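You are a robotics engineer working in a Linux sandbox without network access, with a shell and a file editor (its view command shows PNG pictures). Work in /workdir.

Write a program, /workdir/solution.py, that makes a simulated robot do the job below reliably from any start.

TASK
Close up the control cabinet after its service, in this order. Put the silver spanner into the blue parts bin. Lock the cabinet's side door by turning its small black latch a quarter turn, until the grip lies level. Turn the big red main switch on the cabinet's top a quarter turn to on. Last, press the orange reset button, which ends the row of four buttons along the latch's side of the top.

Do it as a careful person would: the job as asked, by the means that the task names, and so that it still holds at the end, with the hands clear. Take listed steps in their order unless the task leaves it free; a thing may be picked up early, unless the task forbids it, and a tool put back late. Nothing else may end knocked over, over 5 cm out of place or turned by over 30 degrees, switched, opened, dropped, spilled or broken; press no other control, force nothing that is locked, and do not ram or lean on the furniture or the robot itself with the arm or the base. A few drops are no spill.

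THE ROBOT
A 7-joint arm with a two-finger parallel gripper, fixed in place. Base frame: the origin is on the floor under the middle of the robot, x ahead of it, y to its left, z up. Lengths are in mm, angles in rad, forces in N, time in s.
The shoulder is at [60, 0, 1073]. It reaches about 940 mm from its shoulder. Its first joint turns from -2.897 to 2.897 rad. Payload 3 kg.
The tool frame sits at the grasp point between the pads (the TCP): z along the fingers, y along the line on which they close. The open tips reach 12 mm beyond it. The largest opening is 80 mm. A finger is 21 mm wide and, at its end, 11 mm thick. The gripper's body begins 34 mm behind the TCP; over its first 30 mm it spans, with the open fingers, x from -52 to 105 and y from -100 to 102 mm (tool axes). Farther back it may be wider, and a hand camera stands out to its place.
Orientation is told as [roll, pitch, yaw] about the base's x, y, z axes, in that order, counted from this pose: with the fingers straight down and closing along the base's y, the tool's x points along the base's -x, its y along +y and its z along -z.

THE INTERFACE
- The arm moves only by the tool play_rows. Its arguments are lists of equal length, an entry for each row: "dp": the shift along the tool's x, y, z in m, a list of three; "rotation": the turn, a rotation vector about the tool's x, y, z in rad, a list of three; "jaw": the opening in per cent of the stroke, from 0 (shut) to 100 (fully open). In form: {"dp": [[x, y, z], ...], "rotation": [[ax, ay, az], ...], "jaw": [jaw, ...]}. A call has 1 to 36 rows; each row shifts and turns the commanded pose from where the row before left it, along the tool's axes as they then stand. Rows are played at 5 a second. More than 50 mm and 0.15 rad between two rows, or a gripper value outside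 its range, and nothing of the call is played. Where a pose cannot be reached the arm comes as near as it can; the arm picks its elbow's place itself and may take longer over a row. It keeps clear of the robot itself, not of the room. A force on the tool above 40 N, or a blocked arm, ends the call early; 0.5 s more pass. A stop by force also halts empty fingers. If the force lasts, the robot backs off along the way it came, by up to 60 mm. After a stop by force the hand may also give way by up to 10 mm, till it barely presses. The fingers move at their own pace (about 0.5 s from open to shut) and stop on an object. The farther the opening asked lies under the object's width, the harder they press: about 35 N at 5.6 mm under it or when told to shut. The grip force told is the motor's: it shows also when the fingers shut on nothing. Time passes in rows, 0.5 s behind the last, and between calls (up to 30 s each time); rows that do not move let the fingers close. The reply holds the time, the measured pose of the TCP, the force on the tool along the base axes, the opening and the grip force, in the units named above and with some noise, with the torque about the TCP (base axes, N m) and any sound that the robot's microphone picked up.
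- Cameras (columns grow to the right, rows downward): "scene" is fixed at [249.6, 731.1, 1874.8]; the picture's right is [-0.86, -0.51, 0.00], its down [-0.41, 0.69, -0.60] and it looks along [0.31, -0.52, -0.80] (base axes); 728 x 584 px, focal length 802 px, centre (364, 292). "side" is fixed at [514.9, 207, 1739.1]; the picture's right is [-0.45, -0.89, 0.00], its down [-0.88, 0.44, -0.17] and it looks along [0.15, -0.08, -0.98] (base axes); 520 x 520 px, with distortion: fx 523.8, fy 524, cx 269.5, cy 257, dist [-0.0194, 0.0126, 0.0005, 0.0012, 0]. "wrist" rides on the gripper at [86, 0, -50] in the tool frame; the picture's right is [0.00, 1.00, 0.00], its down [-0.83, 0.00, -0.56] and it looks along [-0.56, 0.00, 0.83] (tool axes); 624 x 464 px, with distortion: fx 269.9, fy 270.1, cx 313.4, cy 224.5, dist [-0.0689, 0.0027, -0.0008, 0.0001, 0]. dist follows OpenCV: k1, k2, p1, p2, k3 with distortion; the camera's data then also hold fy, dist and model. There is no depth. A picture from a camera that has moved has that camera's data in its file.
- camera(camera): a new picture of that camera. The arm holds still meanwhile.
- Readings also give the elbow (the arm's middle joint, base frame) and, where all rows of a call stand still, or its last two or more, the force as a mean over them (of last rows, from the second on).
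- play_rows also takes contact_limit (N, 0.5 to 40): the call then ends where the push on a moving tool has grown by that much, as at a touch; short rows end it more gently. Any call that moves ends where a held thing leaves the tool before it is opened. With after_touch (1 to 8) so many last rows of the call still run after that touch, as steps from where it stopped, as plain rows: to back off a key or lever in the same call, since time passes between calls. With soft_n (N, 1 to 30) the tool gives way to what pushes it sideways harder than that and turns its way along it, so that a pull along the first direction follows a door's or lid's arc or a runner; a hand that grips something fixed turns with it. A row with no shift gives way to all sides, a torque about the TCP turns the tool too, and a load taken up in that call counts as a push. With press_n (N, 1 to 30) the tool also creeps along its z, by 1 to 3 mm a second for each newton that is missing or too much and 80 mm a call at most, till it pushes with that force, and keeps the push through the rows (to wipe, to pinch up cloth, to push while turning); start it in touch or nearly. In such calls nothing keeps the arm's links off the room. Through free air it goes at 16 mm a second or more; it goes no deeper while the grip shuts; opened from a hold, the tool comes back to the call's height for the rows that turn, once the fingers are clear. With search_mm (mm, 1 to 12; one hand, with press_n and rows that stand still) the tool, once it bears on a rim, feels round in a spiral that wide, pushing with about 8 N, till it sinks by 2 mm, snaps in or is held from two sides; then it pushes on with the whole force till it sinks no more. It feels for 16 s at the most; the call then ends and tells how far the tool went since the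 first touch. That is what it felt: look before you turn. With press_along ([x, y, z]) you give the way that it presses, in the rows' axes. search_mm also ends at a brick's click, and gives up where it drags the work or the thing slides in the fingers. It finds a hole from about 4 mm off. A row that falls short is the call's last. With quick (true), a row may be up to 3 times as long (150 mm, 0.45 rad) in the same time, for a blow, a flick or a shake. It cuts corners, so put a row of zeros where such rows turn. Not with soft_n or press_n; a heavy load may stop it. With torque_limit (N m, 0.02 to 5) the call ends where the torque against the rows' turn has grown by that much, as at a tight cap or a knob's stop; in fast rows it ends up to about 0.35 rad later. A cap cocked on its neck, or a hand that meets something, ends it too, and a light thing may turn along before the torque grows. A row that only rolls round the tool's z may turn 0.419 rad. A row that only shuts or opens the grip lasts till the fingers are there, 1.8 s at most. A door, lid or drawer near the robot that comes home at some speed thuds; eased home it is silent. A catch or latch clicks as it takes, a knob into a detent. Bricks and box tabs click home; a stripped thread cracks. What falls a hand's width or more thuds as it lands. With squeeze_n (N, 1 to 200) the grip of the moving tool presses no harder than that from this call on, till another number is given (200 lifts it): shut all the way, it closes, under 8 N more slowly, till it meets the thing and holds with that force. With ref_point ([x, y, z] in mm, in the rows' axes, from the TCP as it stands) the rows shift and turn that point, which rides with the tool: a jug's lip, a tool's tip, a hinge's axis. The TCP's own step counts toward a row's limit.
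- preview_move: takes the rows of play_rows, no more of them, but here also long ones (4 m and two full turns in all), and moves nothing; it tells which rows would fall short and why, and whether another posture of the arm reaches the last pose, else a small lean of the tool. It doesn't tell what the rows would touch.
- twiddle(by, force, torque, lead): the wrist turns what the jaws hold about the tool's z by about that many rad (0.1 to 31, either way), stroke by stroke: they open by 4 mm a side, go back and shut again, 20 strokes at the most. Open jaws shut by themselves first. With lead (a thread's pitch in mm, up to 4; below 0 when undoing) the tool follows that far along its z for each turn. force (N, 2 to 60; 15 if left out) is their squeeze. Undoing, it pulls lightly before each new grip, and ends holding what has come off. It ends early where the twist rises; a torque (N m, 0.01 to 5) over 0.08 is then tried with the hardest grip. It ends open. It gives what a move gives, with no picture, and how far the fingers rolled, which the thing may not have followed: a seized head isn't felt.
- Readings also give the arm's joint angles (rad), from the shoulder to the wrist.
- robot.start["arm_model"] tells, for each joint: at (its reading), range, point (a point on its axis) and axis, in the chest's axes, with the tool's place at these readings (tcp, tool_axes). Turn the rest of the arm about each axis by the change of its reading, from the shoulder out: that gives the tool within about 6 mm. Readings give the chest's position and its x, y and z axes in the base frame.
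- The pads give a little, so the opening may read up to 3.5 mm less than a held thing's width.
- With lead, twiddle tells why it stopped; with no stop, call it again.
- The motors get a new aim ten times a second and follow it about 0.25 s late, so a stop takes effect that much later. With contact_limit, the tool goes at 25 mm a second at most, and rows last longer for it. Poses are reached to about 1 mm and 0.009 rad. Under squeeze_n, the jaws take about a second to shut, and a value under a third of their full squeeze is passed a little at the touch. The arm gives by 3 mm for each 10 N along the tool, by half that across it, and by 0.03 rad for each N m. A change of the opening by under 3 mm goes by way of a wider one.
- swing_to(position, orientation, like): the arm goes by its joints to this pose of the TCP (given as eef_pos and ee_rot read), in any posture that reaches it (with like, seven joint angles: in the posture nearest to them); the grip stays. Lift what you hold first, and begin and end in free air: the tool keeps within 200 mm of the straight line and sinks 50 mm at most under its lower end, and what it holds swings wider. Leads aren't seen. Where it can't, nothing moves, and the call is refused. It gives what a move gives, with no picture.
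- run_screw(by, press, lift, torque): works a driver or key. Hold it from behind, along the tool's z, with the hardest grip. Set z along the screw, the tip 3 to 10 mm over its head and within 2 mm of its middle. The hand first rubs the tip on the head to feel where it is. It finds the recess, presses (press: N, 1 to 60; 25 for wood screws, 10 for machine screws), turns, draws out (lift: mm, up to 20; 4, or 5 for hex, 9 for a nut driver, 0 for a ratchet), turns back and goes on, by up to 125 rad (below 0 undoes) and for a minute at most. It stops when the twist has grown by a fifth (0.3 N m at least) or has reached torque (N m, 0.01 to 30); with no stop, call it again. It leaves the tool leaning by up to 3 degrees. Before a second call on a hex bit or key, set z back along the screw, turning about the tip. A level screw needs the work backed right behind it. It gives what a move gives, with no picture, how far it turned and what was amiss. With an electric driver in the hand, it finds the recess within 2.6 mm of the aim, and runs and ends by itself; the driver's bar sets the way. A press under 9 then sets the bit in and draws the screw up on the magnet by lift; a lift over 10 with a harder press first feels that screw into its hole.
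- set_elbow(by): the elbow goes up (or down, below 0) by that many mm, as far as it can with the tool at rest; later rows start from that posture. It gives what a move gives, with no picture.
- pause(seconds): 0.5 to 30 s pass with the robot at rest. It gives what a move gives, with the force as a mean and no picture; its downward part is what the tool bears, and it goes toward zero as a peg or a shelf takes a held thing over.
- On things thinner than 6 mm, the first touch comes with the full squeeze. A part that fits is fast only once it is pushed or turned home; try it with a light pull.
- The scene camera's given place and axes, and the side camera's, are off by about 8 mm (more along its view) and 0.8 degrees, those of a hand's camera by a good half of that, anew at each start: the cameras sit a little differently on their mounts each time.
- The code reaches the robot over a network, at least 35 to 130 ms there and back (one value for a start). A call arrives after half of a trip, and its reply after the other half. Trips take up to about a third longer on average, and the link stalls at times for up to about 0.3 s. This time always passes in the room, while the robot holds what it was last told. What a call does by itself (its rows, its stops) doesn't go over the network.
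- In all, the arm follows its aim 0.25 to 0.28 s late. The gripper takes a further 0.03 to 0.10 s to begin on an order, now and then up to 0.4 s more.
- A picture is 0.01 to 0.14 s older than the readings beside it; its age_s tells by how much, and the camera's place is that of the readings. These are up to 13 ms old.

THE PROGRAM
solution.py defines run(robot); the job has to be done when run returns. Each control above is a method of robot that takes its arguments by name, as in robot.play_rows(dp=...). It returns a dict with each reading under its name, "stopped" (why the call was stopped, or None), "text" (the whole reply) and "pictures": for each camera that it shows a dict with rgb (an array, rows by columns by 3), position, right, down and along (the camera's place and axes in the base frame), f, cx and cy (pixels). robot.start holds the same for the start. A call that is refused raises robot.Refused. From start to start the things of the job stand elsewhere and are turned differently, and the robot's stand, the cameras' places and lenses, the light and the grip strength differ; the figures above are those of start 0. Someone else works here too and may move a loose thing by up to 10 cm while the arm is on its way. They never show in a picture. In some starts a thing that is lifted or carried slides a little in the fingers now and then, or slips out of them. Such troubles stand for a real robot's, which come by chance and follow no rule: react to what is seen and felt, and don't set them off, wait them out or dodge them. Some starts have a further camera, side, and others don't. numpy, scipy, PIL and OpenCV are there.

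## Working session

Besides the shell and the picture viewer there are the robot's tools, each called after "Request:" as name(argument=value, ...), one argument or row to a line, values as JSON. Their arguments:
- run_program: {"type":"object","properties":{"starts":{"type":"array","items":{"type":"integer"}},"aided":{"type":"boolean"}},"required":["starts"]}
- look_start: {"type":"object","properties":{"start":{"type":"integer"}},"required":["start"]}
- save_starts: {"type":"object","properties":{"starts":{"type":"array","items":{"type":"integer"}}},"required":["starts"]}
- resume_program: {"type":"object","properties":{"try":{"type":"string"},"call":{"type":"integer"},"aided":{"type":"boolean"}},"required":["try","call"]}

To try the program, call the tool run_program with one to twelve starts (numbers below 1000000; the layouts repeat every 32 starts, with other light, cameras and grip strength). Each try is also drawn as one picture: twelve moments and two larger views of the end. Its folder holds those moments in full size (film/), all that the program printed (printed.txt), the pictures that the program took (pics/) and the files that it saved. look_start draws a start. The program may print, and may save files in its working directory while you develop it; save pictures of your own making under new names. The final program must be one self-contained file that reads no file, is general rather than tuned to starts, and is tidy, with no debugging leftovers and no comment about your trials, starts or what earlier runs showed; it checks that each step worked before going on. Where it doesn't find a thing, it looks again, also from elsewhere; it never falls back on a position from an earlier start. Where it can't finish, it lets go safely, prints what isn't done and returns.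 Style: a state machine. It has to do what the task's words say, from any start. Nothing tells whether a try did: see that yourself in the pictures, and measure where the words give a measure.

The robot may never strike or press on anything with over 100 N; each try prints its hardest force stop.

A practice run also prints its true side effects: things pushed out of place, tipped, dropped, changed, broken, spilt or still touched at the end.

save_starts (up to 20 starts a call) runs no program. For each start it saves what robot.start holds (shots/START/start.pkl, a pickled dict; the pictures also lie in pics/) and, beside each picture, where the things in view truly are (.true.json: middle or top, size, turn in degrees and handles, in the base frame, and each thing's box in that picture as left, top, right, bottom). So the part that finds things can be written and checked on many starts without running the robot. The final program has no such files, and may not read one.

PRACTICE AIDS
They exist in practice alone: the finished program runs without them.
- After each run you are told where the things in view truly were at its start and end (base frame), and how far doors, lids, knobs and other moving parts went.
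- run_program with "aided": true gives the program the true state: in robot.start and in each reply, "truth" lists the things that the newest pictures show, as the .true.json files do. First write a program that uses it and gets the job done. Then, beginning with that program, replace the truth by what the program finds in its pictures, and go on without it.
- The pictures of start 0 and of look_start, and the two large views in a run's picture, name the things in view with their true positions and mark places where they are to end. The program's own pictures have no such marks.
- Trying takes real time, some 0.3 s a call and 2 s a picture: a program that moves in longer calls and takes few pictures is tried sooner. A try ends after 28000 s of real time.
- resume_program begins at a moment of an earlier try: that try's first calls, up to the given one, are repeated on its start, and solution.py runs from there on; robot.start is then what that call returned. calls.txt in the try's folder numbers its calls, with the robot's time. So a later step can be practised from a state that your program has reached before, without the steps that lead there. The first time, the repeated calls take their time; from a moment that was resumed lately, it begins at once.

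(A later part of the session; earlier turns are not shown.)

Request:
run_program(
  starts=[246,247,248,249,250,251,252,253,254,255],
)

```text
start 246: the program ran to its end; ended at 204 s after 110 calls; force stops 0; side effects: none; picture: runs/049_start246/film.png
truly, at the start (base frame, mm): spanner middle [670.0, 462.0, 734.0], turned 0.0 degrees; parts bin middle [622.0, 702.0, 792.0], turned -26.0 degrees; cabinet latch middle [516.0, 288.0, 602.0], turned to 0.0 degrees (shut 0.0, open 90.0); main switch middle [666.0, 315.0, 753.0], turned to 0.0 degrees (shut 0.0, open 90.0); reset button middle [572.0, 278.0, 743.0], slid to -0.0 (shut 0.0, open 4.0)
truly, at the end (base frame, mm): spanner middle [624.0, 702.0, 738.0], turned 51.0 degrees; parts bin middle [622.0, 702.0, 792.0], turned -26.0 degrees; cabinet latch middle [516.0, 286.0, 600.0], turned to 89.8 degrees (shut 0.0, open 90.0); main switch middle [668.0, 315.0, 753.0], turned to 90.0 degrees (shut 0.0, open 90.0); reset button middle [572.0, 278.0, 743.0], slid to -0.0 (shut 0.0, open 4.0); belt stop button middle [572.0, 322.0, 738.0], slid to -0.0 (shut 0.0, open 4.0); belt back button middle [572.0, 372.0, 738.0], slid to -0.0 (shut 0.0, open 4.0); belt start button middle [572.0, 422.0, 738.0], slid to -0.0 (shut 0.0, open 4.0); vacuum on button middle [762.0, 278.0, 743.0], slid to -0.0 (shut 0.0, open 4.0); vacuum off button middle [762.0, 322.0, 738.0], slid to -0.0 (shut 0.0, open 4.0); lift down button middle [762.0, 372.0, 738.0], slid to -0.0 (shut 0.0, open 4.0); lift up button middle [762.0, 422.0, 738.0], slid to -0.0 (shut 0.0, open 4.0); control pendant middle [661.0, 188.0, 602.0], turned 0.0 degrees; pendant power button middle [783.0, 166.0, 667.0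], slid to -0.0 (shut 0.0, open 3.0); emergency stop middle [783.0, 144.0, 613.0], slid to 0.0 (shut 0.0, open 7.0)
truly, parts that move: cabinet latch turns from 0 (shut) to 90 (open) degrees: 0 at the start, 0 to 89.8 on the way, 89.8 at the end; main switch turns from 0 (shut) to 90 (open) degrees: 0 at the start, 0 to 90 on the way, 90 at the end; reset button slides from 0 (shut) to 4 (open) mm: -0 at the start, -0 to 4 on the way, -0 at the end; belt stop button slides from 0 (shut) to 4 (open) mm: -0 at the start, -0 to -0 on the way, -0 at the end; vacuum off button slides from 0 (shut) to 4 (open) mm: -0 at the start, -0 to -0 on the way, -0 at the end; vacuum on button slides from 0 (shut) to 4 (open) mm: -0 at the start, -0 to -0 on the way, -0 at the end; belt back button slides from 0 (shut) to 4 (open) mm: -0 at the start, -0 to -0 on the way, -0 at the end; lift down button slides from 0 (shut) to 4 (open) mm: -0 at the start, -0 to -0 on the way, -0 at the end
FIND_CABINET
CALIBRATE
SURVEY
CHOOSE
DRAG
SURVEY
CHOOSE
GRASP
STOW
CHECK_BIN
RETURN_BIN
REACH_LATCH
TURN_LATCH
TURN_LATCH
REACH_SWITCH
TURN_SWITCH
TURN_SWITCH
PRESS_RESET
The cabinet is closed up.

start 247: the program ran to its end; ended at 141 s after 73 calls; force stops 0; side effects: none; picture: runs/049_start247/film.png
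truly, at the start (base frame, mm): spanner middle [724.0, 112.0, 734.0], turned 91.0 degrees; parts bin middle [899.0, 261.0, 792.0], turned 137.0 degrees; cabinet latch middle [498.0, 51.0, 602.0], turned to 0.0 degrees (shut 0.0, open 90.0); main switch middle [623.0, -36.0, 753.0], turned to 0.0 degrees (shut 0.0, open 90.0); reset button middle [530.0, 4.0, 743.0], slid to -0.0 (shut 0.0, open 4.0); belt stop button middle [561.0, 36.0, 738.0], slid to -0.0 (shut 0.0, open 4.0); belt back button middle [597.0, 71.0, 738.0], slid to -0.0 (shut 0.0, open 4.0); belt start button middle [632.0, 106.0, 738.0], slid to -0.0 (shut 0.0, open 4.0)
truly, at the end (base frame, mm): spanner middle [891.0, 276.0, 738.0], turned 66.0 degrees; parts bin middle [899.0, 261.0, 792.0], turned 137.0 degrees; cabinet latch middle [496.0, 50.0, 600.0], turned to 90.0 degrees (shut 0.0, open 90.0); main switch middle [624.0, -37.0, 753.0], turned to 90.0 degrees (shut 0.0, open 90.0); reset button middle [530.0, 4.0, 743.0], slid to -0.0 (shut 0.0, open 4.0); belt stop button middle [561.0, 36.0, 738.0], slid to -0.0 (shut 0.0, open 4.0); belt back button middle [597.0, 71.0, 738.0], slid to -0.0 (shut 0.0, open 4.0); belt start button middle [632.0, 106.0, 738.0], slid to -0.0 (shut 0.0, open 4.0); vacuum on button middle [665.0, -130.0, 743.0], slid to -0.0 (shut 0.0, open 4.0); vacuum off button middle [696.0, -99.0, 738.0], slid to -0.0 (shut 0.0, open 4.0); lift down button middle [731.0, -63.0, 738.0], slid to -0.0 (shut 0.0, open 4.0); lift up button middle [767.0, -28.0, 738.0], slid to -0.0 (shut 0.0, open 4.0); control pendant middle [529.0, -122.0, 602.0], turned -45.0 degrees; pendant power button middle [600.0, -224.0, 667.0], slid to -0.0 (shut 0.0, open 3.0); emergency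 stop middle [585.0, -239.0, 613.0], slid to 0.0 (shut 0.0, open 7.0)
truly, parts that move: cabinet latch turns from 0 (shut) to 90 (open) degrees: 0 at the start, 0 to 90 on the way, 90 at the end; main switch turns from 0 (shut) to 90 (open) degrees: 0 at the start, 0 to 90 on the way, 90 at the end; reset button slides from 0 (shut) to 4 (open) mm: -0 at the start, -0 to 4 on the way, -0 at the end; belt stop button slides from 0 (shut) to 4 (open) mm: -0 at the start, -0 to -0 on the way, -0 at the end; belt back button slides from 0 (shut) to 4 (open) mm: -0 at the start, -0 to -0 on the way, -0 at the end; belt start button slides from 0 (shut) to 4 (open) mm: -0 at the start, -0 to -0 on the way, -0 at the end; vacuum off button slides from 0 (shut) to 4 (open) mm: -0 at the start, -0 to -0 on the way, -0 at the end; vacuum on button slides from 0 (shut) to 4 (open) mm: -0 at the start, -0 to -0 on the way, -0 at the end
FIND_CABINET
CALIBRATE
SURVEY
CHOOSE
GRASP
STOW
CHECK_BIN
RETURN_BIN
REACH_LATCH
TURN_LATCH
TURN_LATCH
REACH_SWITCH
TURN_SWITCH
TURN_SWITCH
PRESS_RESET
The cabinet is closed up.

start 248: the program ran to its end; ended at 198 s after 105 calls; force stops 0; side effects: none; picture: runs/049_start248/film.png
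truly, at the start (base frame, mm): spanner middle [351.0, 681.0, 734.0], turned 17.0 degrees; parts bin middle [430.0, 844.0, 792.0], turned -109.0 degrees; cabinet latch middle [266.0, 438.0, 602.0], turned to 0.0 degrees (shut 0.0, open 90.0); main switch middle [416.0, 465.0, 753.0], turned to 0.0 degrees (shut 0.0, open 90.0); reset button middle [322.0, 428.0, 743.0], slid to -0.0 (shut 0.0, open 4.0)
truly, at the end (base frame, mm): spanner middle [439.0, 821.0, 738.0], turned -27.0 degrees; parts bin middle [430.0, 844.0, 792.0], turned -109.0 degrees; cabinet latch middle [266.0, 436.0, 600.0], turned to 89.9 degrees (shut 0.0, open 90.0); main switch middle [418.0, 465.0, 753.0], turned to 90.0 degrees (shut 0.0, open 90.0); reset button middle [322.0, 428.0, 743.0], slid to -0.0 (shut 0.0, open 4.0); belt stop button middle [322.0, 472.0, 738.0], slid to -0.0 (shut 0.0, open 4.0); belt back button middle [322.0, 522.0, 738.0], slid to -0.0 (shut 0.0, open 4.0); belt start button middle [322.0, 572.0, 738.0], slid to -0.0 (shut 0.0, open 4.0); vacuum on button middle [512.0, 428.0, 743.0], slid to -0.0 (shut 0.0, open 4.0); vacuum off button middle [512.0, 472.0, 738.0], slid to -0.0 (shut 0.0, open 4.0); lift down button middle [512.0, 522.0, 738.0], slid to -0.0 (shut 0.0, open 4.0); lift up button middle [512.0, 572.0, 738.0], slid to -0.0 (shut 0.0, open 4.0); control pendant middle [411.0, 338.0, 602.0], turned 0.0 degrees; pendant power button middle [533.0, 316.0, 667.0], slid to -0.0 (shut 0.0, open 3.0); emergency stop middle [533.0, 294.0, 613.0], slid to 0.0 (shut 0.0, open 7.0)
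truly, parts that move: cabinet latch turns from 0 (shut) to 90 (open) degrees: 0 at the start, 0 to 89.9 on the way, 89.9 at the end; main switch turns from 0 (shut) to 90 (open) degrees: 0 at the start, 0 to 90 on the way, 90 at the end; reset button slides from 0 (shut) to 4 (open) mm: -0 at the start, -0 to 4 on the way, -0 at the end; belt stop button slides from 0 (shut) to 4 (open) mm: -0 at the start, -0 to -0 on the way, -0 at the end; vacuum off button slides from 0 (shut) to 4 (open) mm: -0 at the start, -0 to -0 on the way, -0 at the end; belt back button slides from 0 (shut) to 4 (open) mm: -0 at the start, -0 to -0 on the way, -0 at the end; vacuum on button slides from 0 (shut) to 4 (open) mm: -0 at the start, -0 to -0 on the way, -0 at the end; lift down button slides from 0 (shut) to 4 (open) mm: -0 at the start, -0 to -0 on the way, -0 at the end
FIND_CABINET
CALIBRATE
SURVEY
CHOOSE
DRAG
SURVEY
CHOOSE
GRASP
STOW
CHECK_BIN
RETURN_BIN
REACH_LATCH
TURN_LATCH
TURN_LATCH
REACH_SWITCH
TURN_SWITCH
TURN_SWITCH
PRESS_RESET
The cabinet is closed up.

start 249: the program ran to its end; ended at 315 s after 154 calls; force stops 0; side effects: none; picture: runs/049_start249/film.png
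truly, at the start (base frame, mm): spanner middle [750.0, 183.0, 734.0], turned -45.0 degrees; parts bin middle [863.0, 297.0, 792.0], turned -135.0 degrees; cabinet latch middle [462.0, 157.0, 602.0], turned to 0.0 degrees (shut 0.0, open 90.0); main switch middle [588.0, 70.0, 753.0], turned to 0.0 degrees (shut 0.0, open 90.0); reset button middle [495.0, 111.0, 743.0], slid to -0.0 (shut 0.0, open 4.0); belt stop button middle [526.0, 142.0, 738.0], slid to -0.0 (shut 0.0, open 4.0)
truly, at the end (base frame, mm): spanner middle [808.0, 276.0, 738.0], turned -41.0 degrees; parts bin middle [863.0, 297.0, 792.0], turned -135.0 degrees; cabinet latch middle [461.0, 156.0, 600.0], turned to 90.0 degrees (shut 0.0, open 90.0); main switch middle [589.0, 69.0, 753.0], turned to 90.0 degrees (shut 0.0, open 90.0); reset button middle [495.0, 111.0, 743.0], slid to -0.0 (shut 0.0, open 4.0); belt stop button middle [526.0, 142.0, 738.0], slid to -0.0 (shut 0.0, open 4.0); belt back button middle [561.0, 177.0, 738.0], slid to -0.0 (shut 0.0, open 4.0); belt start button middle [597.0, 212.0, 738.0], slid to -0.0 (shut 0.0, open 4.0); vacuum on button middle [629.0, -24.0, 743.0], slid to -0.0 (shut 0.0, open 4.0); vacuum off button middle [660.0, 7.0, 738.0], slid to -0.0 (shut 0.0, open 4.0); lift down button middle [696.0, 43.0, 738.0], slid to -0.0 (shut 0.0, open 4.0); lift up button middle [731.0, 78.0, 738.0], slid to -0.0 (shut 0.0, open 4.0); control pendant middle [494.0, -16.0, 602.0], turned -45.0 degrees; emergency stop middle [550.0, -133.0, 613.0], slid to 0.0 (shut 0.0, open 7.0)
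truly, parts that move: cabinet latch turns from 0 (shut) to 90 (open) degrees: 0 at the start, 0 to 90 on the way, 90 at the end; main switch turns from 0 (shut) to 90 (open) degrees: 0 at the start, 0 to 90 on the way, 90 at the end; reset button slides from 0 (shut) to 4 (open) mm: -0 at the start, -0 to 4 on the way, -0 at the end; belt stop button slides from 0 (shut) to 4 (open) mm: -0 at the start, -0 to -0 on the way, -0 at the end; vacuum off button slides from 0 (shut) to 4 (open) mm: -0 at the start, -0 to -0 on the way, -0 at the end; vacuum on button slides from 0 (shut) to 4 (open) mm: -0 at the start, -0 to -0 on the way, -0 at the end; belt back button slides from 0 (shut) to 4 (open) mm: -0 at the start, -0 to -0 on the way, -0 at the end; lift down button slides from 0 (shut) to 4 (open) mm: -0 at the start, -0 to -0 on the way, -0 at the end
FIND_CABINET
CALIBRATE
SURVEY
CHOOSE
DRAG
SURVEY
CHOOSE
DRAG
SURVEY
CHOOSE
DRAG
SURVEY
CHOOSE
GRASP
STOW
CHECK_BIN
RETURN_BIN
REACH_LATCH
TURN_LATCH
TURN_LATCH
REACH_SWITCH
TURN_SWITCH
TURN_SWITCH
PRESS_RESET
The cabinet is closed up.

start 250: the program ran to its end; ended at 191 s after 100 calls; force stops 0; side effects: none; picture: runs/049_start250/film.png
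truly, at the start (base frame, mm): spanner middle [822.0, 133.0, 734.0], turned 104.0 degrees; parts bin middle [895.0, 283.0, 792.0], turned -140.0 degrees; cabinet latch middle [498.0, 122.0, 602.0], turned to 0.0 degrees (shut 0.0, open 90.0); main switch middle [623.0, 35.0, 753.0], turned to 0.0 degrees (shut 0.0, open 90.0); reset button middle [530.0, 75.0, 743.0], slid to -0.0 (shut 0.0, open 4.0); belt stop button middle [561.0, 106.0, 738.0], slid to -0.0 (shut 0.0, open 4.0)
truly, at the end (base frame, mm): spanner middle [919.0, 271.0, 738.0], turned 126.0 degrees; parts bin middle [895.0, 283.0, 792.0], turned -140.0 degrees; cabinet latch middle [496.0, 121.0, 600.0], turned to 89.9 degrees (shut 0.0, open 90.0); main switch middle [624.0, 33.0, 753.0], turned to 90.0 degrees (shut 0.0, open 90.0); reset button middle [530.0, 75.0, 743.0], slid to -0.0 (shut 0.0, open 4.0); belt stop button middle [561.0, 106.0, 738.0], slid to -0.0 (shut 0.0, open 4.0); belt back button middle [597.0, 142.0, 738.0], slid to -0.0 (shut 0.0, open 4.0); belt start button middle [632.0, 177.0, 738.0], slid to -0.0 (shut 0.0, open 4.0); vacuum on button middle [665.0, -59.0, 743.0], slid to -0.0 (shut 0.0, open 4.0); vacuum off button middle [696.0, -28.0, 738.0], slid to -0.0 (shut 0.0, open 4.0); lift down button middle [731.0, 7.0, 738.0], slid to -0.0 (shut 0.0, open 4.0); lift up button middle [766.0, 43.0, 738.0], slid to -0.0 (shut 0.0, open 4.0); control pendant middle [529.0, -52.0, 602.0], turned -45.0 degrees; pendant power button middle [600.0, -154.0, 667.0], slid to -0.0 (shut 0.0, open 3.0); emergency stop middle [585.0, -168.0, 613.0], slid to 0.0 (shut 0.0, open 7.0)
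truly, parts that move: cabinet latch turns from 0 (shut) to 90 (open) degrees: 0 at the start, 0 to 89.9 on the way, 89.9 at the end; main switch turns from 0 (shut) to 90 (open) degrees: 0 at the start, 0 to 90 on the way, 90 at the end; reset button slides from 0 (shut) to 4 (open) mm: -0 at the start, -0 to 4 on the way, -0 at the end; belt stop button slides from 0 (shut) to 4 (open) mm: -0 at the start, -0 to -0 on the way, -0 at the end; vacuum off button slides from 0 (shut) to 4 (open) mm: -0 at the start, -0 to -0 on the way, -0 at the end; belt back button slides from 0 (shut) to 4 (open) mm: -0 at the start, -0 to -0 on the way, -0 at the end; vacuum on button slides from 0 (shut) to 4 (open) mm: -0 at the start, -0 to -0 on the way, -0 at the end; lift down button slides from 0 (shut) to 4 (open) mm: -0 at the start, -0 to -0 on the way, -0 at the end
FIND_CABINET
CALIBRATE
SURVEY
CHOOSE
DRAG
SURVEY
CHOOSE
GRASP
STOW
CHECK_BIN
RETURN_BIN
REACH_LATCH
TURN_LATCH
TURN_LATCH
REACH_SWITCH
TURN_SWITCH
TURN_SWITCH
PRESS_RESET
The cabinet is closed up.

start 251: the program ran to its end; ended at 235 s after 129 calls; force stops 0; side effects: none; picture: runs/049_start251/film.png
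truly, at the start (base frame, mm): spanner middle [194.0, 824.0, 734.0], turned 57.0 degrees; parts bin middle [14.0, 927.0, 792.0], turned -134.0 degrees; cabinet latch middle [232.0, 568.0, 602.0], turned to 0.0 degrees (shut 0.0, open 90.0); main switch middle [319.0, 694.0, 753.0], turned to 0.0 degrees (shut 0.0, open 90.0); reset button middle [279.0, 601.0, 743.0], slid to -0.0 (shut 0.0, open 4.0); belt stop button middle [248.0, 632.0, 738.0], slid to -0.0 (shut 0.0, open 4.0); belt back button middle [212.0, 667.0, 738.0], slid to -0.0 (shut 0.0, open 4.0); belt start button middle [177.0, 703.0, 738.0], slid to -0.0 (shut 0.0, open 4.0)
truly, at the end (base frame, mm): spanner middle [13.0, 946.0, 738.0], turned -61.0 degrees; parts bin middle [15.0, 929.0, 792.0], turned -134.0 degrees; cabinet latch middle [233.0, 567.0, 600.0], turned to 89.8 degrees (shut 0.0, open 90.0); main switch middle [320.0, 695.0, 753.0], turned to 90.0 degrees (shut 0.0, open 90.0); reset button middle [279.0, 601.0, 743.0], slid to -0.0 (shut 0.0, open 4.0); belt stop button middle [248.0, 632.0, 738.0], slid to -0.0 (shut 0.0, open 4.0); belt back button middle [212.0, 667.0, 738.0], slid to -0.0 (shut 0.0, open 4.0); belt start button middle [177.0, 703.0, 738.0], slid to -0.0 (shut 0.0, open 4.0); vacuum on button middle [413.0, 735.0, 743.0], slid to -0.0 (shut 0.0, open 4.0); vacuum off button middle [382.0, 766.0, 738.0], slid to -0.0 (shut 0.0, open 4.0); lift down button middle [347.0, 802.0, 738.0], slid to -0.0 (shut 0.0, open 4.0); lift up button middle [311.0, 837.0, 738.0], slid to -0.0 (shut 0.0, open 4.0); control pendant middle [406.0, 600.0, 602.0], turned 45.0 degrees; emergency stop middle [522.0, 656.0, 613.0], slid to 0.0 (shut 0.0, open 7.0)
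truly, parts that move: cabinet latch turns from 0 (shut) to 90 (open) degrees: 0 at the start, 0 to 89.8 on the way, 89.8 at the end; main switch turns from 0 (shut) to 90 (open) degrees: 0 at the start, 0 to 90 on the way, 90 at the end; reset button slides from 0 (shut) to 4 (open) mm: -0 at the start, -0 to 4 on the way, -0 at the end; belt stop button slides from 0 (shut) to 4 (open) mm: -0 at the start, -0 to -0 on the way, -0 at the end; belt back button slides from 0 (shut) to 4 (open) mm: -0 at the start, -0 to -0 on the way, -0 at the end; belt start button slides from 0 (shut) to 4 (open) mm: -0 at the start, -0 to -0 on the way, -0 at the end; vacuum off button slides from 0 (shut) to 4 (open) mm: -0 at the start, -0 to -0 on the way, -0 at the end; vacuum on button slides from 0 (shut) to 4 (open) mm: -0 at the start, -0 to -0 on the way, -0 at the end
FIND_CABINET
CALIBRATE
SURVEY
CHOOSE
SLIDE_BIN
SURVEY
CHOOSE
GRASP
STOW
CHECK_BIN
RETURN_BIN
CHECK_BIN
RETURN_BIN
REACH_LATCH
TURN_LATCH
TURN_LATCH
REACH_SWITCH
TURN_SWITCH
TURN_SWITCH
PRESS_RESET
The cabinet is closed up.

start 252: the program ran to its end; ended at 243 s after 139 calls; force stops 0; side effects: none; picture: runs/049_start252/film.png
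truly, at the start (base frame, mm): spanner middle [799.0, -290.0, 734.0], turned -45.0 degrees; parts bin middle [921.0, -143.0, 792.0], turned 127.0 degrees; cabinet latch middle [568.0, -302.0, 602.0], turned to 0.0 degrees (shut 0.0, open 90.0); main switch middle [694.0, -389.0, 753.0], turned to 0.0 degrees (shut 0.0, open 90.0); reset button middle [601.0, -349.0, 743.0], slid to -0.0 (shut 0.0, open 4.0)
truly, at the end (base frame, mm): spanner middle [914.0, -131.0, 738.0], turned -121.0 degrees; parts bin middle [925.0, -145.0, 792.0], turned 128.0 degrees; cabinet latch middle [567.0, -304.0, 600.0], turned to 89.9 degrees (shut 0.0, open 90.0); main switch middle [695.0, -391.0, 753.0], turned to 90.0 degrees (shut 0.0, open 90.0); reset button middle [601.0, -349.0, 743.0], slid to -0.0 (shut 0.0, open 4.0); belt stop button middle [632.0, -318.0, 738.0], slid to -0.0 (shut 0.0, open 4.0); belt back button middle [668.0, -283.0, 738.0], slid to -0.0 (shut 0.0, open 4.0); belt start button middle [703.0, -247.0, 738.0], slid to -0.0 (shut 0.0, open 4.0); vacuum on button middle [736.0, -483.0, 743.0], slid to -0.0 (shut 0.0, open 4.0); vacuum off button middle [767.0, -452.0, 738.0], slid to -0.0 (shut 0.0, open 4.0); lift down button middle [802.0, -417.0, 738.0], slid to -0.0 (shut 0.0, open 4.0); lift up button middle [837.0, -382.0, 738.0], slid to -0.0 (shut 0.0, open 4.0); control pendant middle [600.0, -476.0, 602.0], turned -45.0 degrees; pendant power button middle [671.0, -578.0, 667.0], slid to -0.0 (shut 0.0, open 3.0); emergency stop middle [656.0, -593.0, 613.0], slid to 0.0 (shut 0.0, open 7.0)
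truly, parts that move: cabinet latch turns from 0 (shut) to 90 (open) degrees: 0 at the start, 0 to 89.9 on the way, 89.9 at the end; main switch turns from 0 (shut) to 90 (open) degrees: 0 at the start, 0 to 90 on the way, 90 at the end; reset button slides from 0 (shut) to 4 (open) mm: -0 at the start, -0 to 4 on the way, -0 at the end; vacuum off button slides from 0 (shut) to 4 (open) mm: -0 at the start, -0 to -0 on the way, -0 at the end; lift down button slides from 0 (shut) to 4 (open) mm: -0 at the start, -0 to -0 on the way, -0 at the end; belt stop button slides from 0 (shut) to 4 (open) mm: -0 at the start, -0 to -0 on the way, -0 at the end; vacuum on button slides from 0 (shut) to 4 (open) mm: -0 at the start, -0 to -0 on the way, -0 at the end; belt back button slides from 0 (shut) to 4 (open) mm: -0 at the start, -0 to -0 on the way, -0 at the end
FIND_CABINET
CALIBRATE
SURVEY
CHOOSE
SLIDE_BIN
SURVEY
CHOOSE
GRASP
STOW
CHECK_BIN
RETURN_BIN
CHECK_BIN
RETURN_BIN
REACH_LATCH
TURN_LATCH
TURN_LATCH
REACH_SWITCH
TURN_SWITCH
TURN_SWITCH
PRESS_RESET
The cabinet is closed up.

start 253: the program ran to its end; ended at 406 s after 211 calls; force stops 0; side effects: none; picture: runs/049_start253/film.png
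truly, at the start (base frame, mm): spanner middle [646.0, 553.0, 734.0], turned -9.0 degrees; parts bin middle [639.0, 730.0, 792.0], turned 15.0 degrees; cabinet latch middle [516.0, 288.0, 602.0], turned to 0.0 degrees (shut 0.0, open 90.0); main switch middle [666.0, 315.0, 753.0], turned to 0.0 degrees (shut 0.0, open 90.0); reset button middle [572.0, 278.0, 743.0], slid to -0.0 (shut 0.0, open 4.0); belt stop button middle [572.0, 322.0, 738.0], slid to -0.0 (shut 0.0, open 4.0)
truly, at the end (base frame, mm): spanner middle [619.0, 703.0, 738.0], turned -63.0 degrees; parts bin middle [654.0, 703.0, 792.0], turned 16.0 degrees; cabinet latch middle [516.0, 286.0, 600.0], turned to 90.0 degrees (shut 0.0, open 90.0); main switch middle [668.0, 315.0, 753.0], turned to 90.0 degrees (shut 0.0, open 90.0); reset button middle [572.0, 278.0, 743.0], slid to -0.0 (shut 0.0, open 4.0); belt stop button middle [572.0, 322.0, 738.0], slid to -0.0 (shut 0.0, open 4.0); belt back button middle [572.0, 372.0, 738.0], slid to -0.0 (shut 0.0, open 4.0); belt start button middle [572.0, 422.0, 738.0], slid to -0.0 (shut 0.0, open 4.0); vacuum on button middle [762.0, 278.0, 743.0], slid to -0.0 (shut 0.0, open 4.0); vacuum off button middle [762.0, 322.0, 738.0], slid to -0.0 (shut 0.0, open 4.0); lift down button middle [762.0, 372.0, 738.0], slid to -0.0 (shut 0.0, open 4.0); lift up button middle [762.0, 422.0, 738.0], slid to -0.0 (shut 0.0, open 4.0); control pendant middle [661.0, 188.0, 602.0], turned 0.0 degrees; emergency stop middle [783.0, 144.0, 613.0], slid to 0.0 (shut 0.0, open 7.0)
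truly, parts that move: cabinet latch turns from 0 (shut) to 90 (open) degrees: 0 at the start, 0 to 90 on the way, 90 at the end; main switch turns from 0 (shut) to 90 (open) degrees: 0 at the start, 0 to 90 on the way, 90 at the end; reset button slides from 0 (shut) to 4 (open) mm: -0 at the start, -0 to 4 on the way, -0 at the end; belt stop button slides from 0 (shut) to 4 (open) mm: -0 at the start, -0 to -0 on the way, -0 at the end; vacuum off button slides from 0 (shut) to 4 (open) mm: -0 at the start, -0 to -0 on the way, -0 at the end; lift down button slides from 0 (shut) to 4 (open) mm: -0 at the start, -0 to -0 on the way, -0 at the end; vacuum on button slides from 0 (shut) to 4 (open) mm: -0 at the start, -0 to -0 on the way, -0 at the end; belt back button slides from 0 (shut) to 4 (open) mm: -0 at the start, -0 to -0 on the way, -0 at the end
FIND_CABINET
CALIBRATE
SURVEY
CHOOSE
DRAG
SURVEY
CHOOSE
SLIDE_BIN
SURVEY
CHOOSE
DRAG
SURVEY
CHOOSE
DRAG
SURVEY
CHOOSE
GRASP
STOW
CHECK_BIN
RETURN_BIN
CHECK_BIN
RETURN_BIN
REACH_LATCH
TURN_LATCH
TURN_LATCH
REACH_SWITCH
TURN_SWITCH
TURN_SWITCH
PRESS_RESET
The cabinet is closed up.

start 254: the program ran to its end; ended at 229 s after 117 calls; force stops 0; side effects: none; picture: runs/049_start254/film.png
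truly, at the start (base frame, mm): spanner middle [653.0, 460.0, 734.0], turned 0.0 degrees; parts bin middle [642.0, 611.0, 792.0], turned -113.0 degrees; cabinet latch middle [466.0, 238.0, 602.0], turned to 0.0 degrees (shut 0.0, open 90.0); main switch middle [616.0, 265.0, 753.0], turned to 0.0 degrees (shut 0.0, open 90.0); reset button middle [522.0, 228.0, 743.0], slid to -0.0 (shut 0.0, open 4.0); belt start button middle [522.0, 372.0, 738.0], slid to -0.0 (shut 0.0, open 4.0); belt back button middle [522.0, 322.0, 738.0], slid to -0.0 (shut 0.0, open 4.0)
truly, at the end (base frame, mm): spanner middle [658.0, 608.0, 738.0], turned -7.0 degrees; parts bin middle [642.0, 611.0, 792.0], turned -113.0 degrees; cabinet latch middle [466.0, 236.0, 600.0], turned to 90.0 degrees (shut 0.0, open 90.0); main switch middle [618.0, 265.0, 753.0], turned to 90.0 degrees (shut 0.0, open 90.0); reset button middle [522.0, 228.0, 743.0], slid to -0.0 (shut 0.0, open 4.0); belt stop button middle [522.0, 272.0, 738.0], slid to -0.0 (shut 0.0, open 4.0); belt back button middle [522.0, 322.0, 738.0], slid to -0.0 (shut 0.0, open 4.0); belt start button middle [522.0, 372.0, 738.0], slid to -0.0 (shut 0.0, open 4.0); vacuum on button middle [712.0, 228.0, 743.0], slid to -0.0 (shut 0.0, open 4.0); vacuum off button middle [712.0, 272.0, 738.0], slid to -0.0 (shut 0.0, open 4.0); lift down button middle [712.0, 322.0, 738.0], slid to -0.0 (shut 0.0, open 4.0); lift up button middle [712.0, 372.0, 738.0], slid to -0.0 (shut 0.0, open 4.0); control pendant middle [611.0, 138.0, 602.0], turned 0.0 degrees; pendant power button middle [733.0, 116.0, 667.0], slid to -0.0 (shut 0.0, open 3.0); emergency stop middle [733.0, 94.0, 613.0], slid to 0.0 (shut 0.0, open 7.0)
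truly, parts that move: cabinet latch turns from 0 (shut) to 90 (open) degrees: 0 at the start, 0 to 90 on the way, 90 at the end; main switch turns from 0 (shut) to 90 (open) degrees: 0 at the start, 0 to 90 on the way, 90 at the end; reset button slides from 0 (shut) to 4 (open) mm: -0 at the start, -0 to 4 on the way, -0 at the end; belt start button slides from 0 (shut) to 4 (open) mm: -0 at the start, -0 to -0 on the way, -0 at the end; belt back button slides from 0 (shut) to 4 (open) mm: -0 at the start, -0 to -0 on the way, -0 at the end; vacuum off button slides from 0 (shut) to 4 (open) mm: -0 at the start, -0 to -0 on the way, -0 at the end; vacuum on button slides from 0 (shut) to 4 (open) mm: -0 at the start, -0 to -0 on the way, -0 at the end; lift down button slides from 0 (shut) to 4 (open) mm: -0 at the start, -0 to -0 on the way, -0 at the end
FIND_CABINET
CALIBRATE
SURVEY
CHOOSE
DRAG
SURVEY
CHOOSE
GRASP
STOW
CHECK_BIN
RETURN_BIN
REACH_LATCH
TURN_LATCH
TURN_LATCH
REACH_SWITCH
TURN_SWITCH
TURN_SWITCH
PRESS_RESET
The cabinet is closed up.

start 255: the program ran to its end; ended at 198 s after 104 calls; force stops 0; side effects: none; picture: runs/049_start255/film.png
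truly, at the start (base frame, mm): spanner middle [797.0, 391.0, 734.0], turned -176.0 degrees; parts bin middle [746.0, 585.0, 792.0], turned -129.0 degrees; cabinet latch middle [616.0, 188.0, 602.0], turned to 0.0 degrees (shut 0.0, open 90.0); main switch middle [766.0, 215.0, 753.0], turned to 0.0 degrees (shut 0.0, open 90.0); reset button middle [672.0, 178.0, 743.0], slid to -0.0 (shut 0.0, open 4.0)
truly, at the end (base frame, mm): spanner middle [736.0, 583.0, 738.0], turned 152.0 degrees; parts bin middle [746.0, 585.0, 792.0], turned -129.0 degrees; cabinet latch middle [616.0, 186.0, 600.0], turned to 89.8 degrees (shut 0.0, open 90.0); main switch middle [768.0, 215.0, 753.0], turned to 90.0 degrees (shut 0.0, open 90.0); reset button middle [672.0, 178.0, 743.0], slid to -0.0 (shut 0.0, open 4.0); belt stop button middle [672.0, 222.0, 738.0], slid to -0.0 (shut 0.0, open 4.0); belt back button middle [672.0, 272.0, 738.0], slid to -0.0 (shut 0.0, open 4.0); belt start button middle [672.0, 322.0, 738.0], slid to -0.0 (shut 0.0, open 4.0); vacuum on button middle [862.0, 178.0, 743.0], slid to -0.0 (shut 0.0, open 4.0); vacuum off button middle [862.0, 222.0, 738.0], slid to -0.0 (shut 0.0, open 4.0); lift down button middle [862.0, 272.0, 738.0], slid to -0.0 (shut 0.0, open 4.0); lift up button middle [862.0, 322.0, 738.0], slid to -0.0 (shut 0.0, open 4.0); control pendant middle [761.0, 88.0, 602.0], turned 0.0 degrees; pendant power button middle [883.0, 66.0, 667.0], slid to -0.0 (shut 0.0, open 3.0); emergency stop middle [883.0, 44.0, 613.0], slid to 0.0 (shut 0.0, open 7.0)
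truly, parts that move: cabinet latch turns from 0 (shut) to 90 (open) degrees: 0 at the start, 0 to 89.8 on the way, 89.8 at the end; main switch turns from 0 (shut) to 90 (open) degrees: 0 at the start, 0 to 90 on the way, 90 at the end; reset button slides from 0 (shut) to 4 (open) mm: -0 at the start, -0 to 4 on the way, -0 at the end; vacuum off button slides from 0 (shut) to 4 (open) mm: -0 at the start, -0 to -0 on the way, -0 at the end; belt stop button slides from 0 (shut) to 4 (open) mm: -0 at the start, -0 to -0 on the way, -0 at the end; lift down button slides from 0 (shut) to 4 (open) mm: -0 at the start, -0 to -0 on the way, -0 at the end; vacuum on button slides from 0 (shut) to 4 (open) mm: -0 at the start, -0 to -0 on the way, -0 at the end; belt back button slides from 0 (shut) to 4 (open) mm: -0 at the start, -0 to -0 on the way, -0 at the end
FIND_CABINET
CALIBRATE
SURVEY
CHOOSE
DRAG
SURVEY
CHOOSE
GRASP
STOW
CHECK_BIN
RETURN_BIN
REACH_LATCH
TURN_LATCH
TURN_LATCH
REACH_SWITCH
TURN_SWITCH
TURN_SWITCH
PRESS_RESET
The cabinet is closed up.
```

View /workdir/runs/049_start253/film.png

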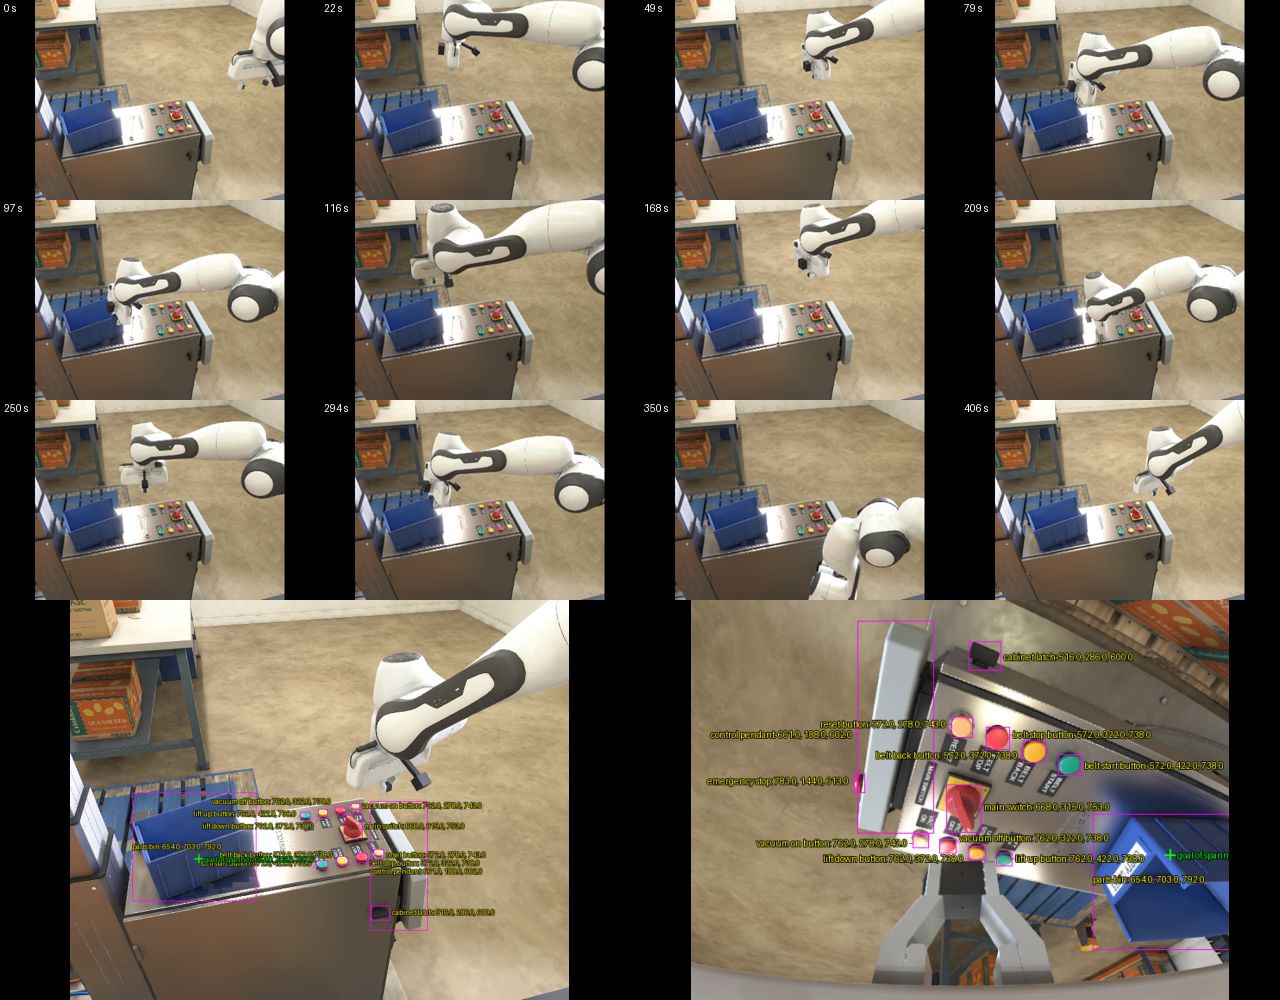

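```bash
cd /workdir && ls runs/049_start253 && wc runs/049_start253/calls.txt && head -c 1500 runs/049_start253/calls.txt; grep -il "thud" runs/049_start*/* 2>/dev/null | head
```

```text
calls.txt
film
film.png
pics
printed.txt
solution.py
 211  844 4290 runs/049_start253/calls.txt
1 3.1 s swing_to
2 4.2 s play_rows
3 4.2 s camera
4 6.7 s swing_to
5 7.7 s play_rows
6 7.8 s camera
7 10.2 s swing_to
8 11.3 s play_rows
9 11.4 s camera
10 14.7 s swing_to
11 15.7 s play_rows
12 15.8 s camera
13 18.2 s swing_to
14 19.2 s play_rows
15 19.3 s camera
16 22.0 s swing_to
17 23.0 s play_rows
18 23.1 s camera
19 35.5 s swing_to
20 36.9 s play_rows
21 37.0 s camera
22 43.2 s play_rows
23 43.3 s camera
24 44.8 s play_rows
25 46.8 s play_rows
26 48.6 s swing_to
27 49.6 s play_rows
28 49.7 s camera
29 53.6 s swing_to
30 54.6 s play_rows
31 54.7 s camera
32 57.6 s swing_to
33 58.6 s play_rows
34 58.7 s camera
35 61.2 s swing_to
36 62.2 s play_rows
37 62.3 s camera
38 65.0 s swing_to
39 66.0 s play_rows
40 66.1 s camera
41 78.5 s swing_to
42 79.8 s play_rows
43 79.9 s camera
44 81.8 s play_rows
45 81.9 s camera
46 84.9 s play_rows
47 87.0 s play_rows
48 87.0 s camera
49 90.8 s play_rows
50 91.8 s play_rows
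51 92.8 s play_rows
52 94.5 s play_rows
53 95.5 s play_rows
54 96.7 s play_rows
55 97.7 s play_rows
56 99.5 s play_rows
57 100.5 s play_rows
58 103.1 s swing_to
59 104.9 s play_rows
60 105.0 s camera
61 108.8 s swing_to
62 109.8 s play_rows
63 109.9 s camera
64 112.8 s swing_to
65 113.8 s play_rows
66 113.9 s camera
67 116.3 s swing_to
68 117.3 s play_rows
69 117.4 s camera
70 120.2 s swing_to
71 121.2 s play_rows
72 121.3 s camera
73 137.9 s swing_to
74 141.2 s play_rows
75 141.3 s camera
76 147.6 s play_rows
77 148.7 s play_rows
78 148.8 s camera
79 152.3 s play_rows
```

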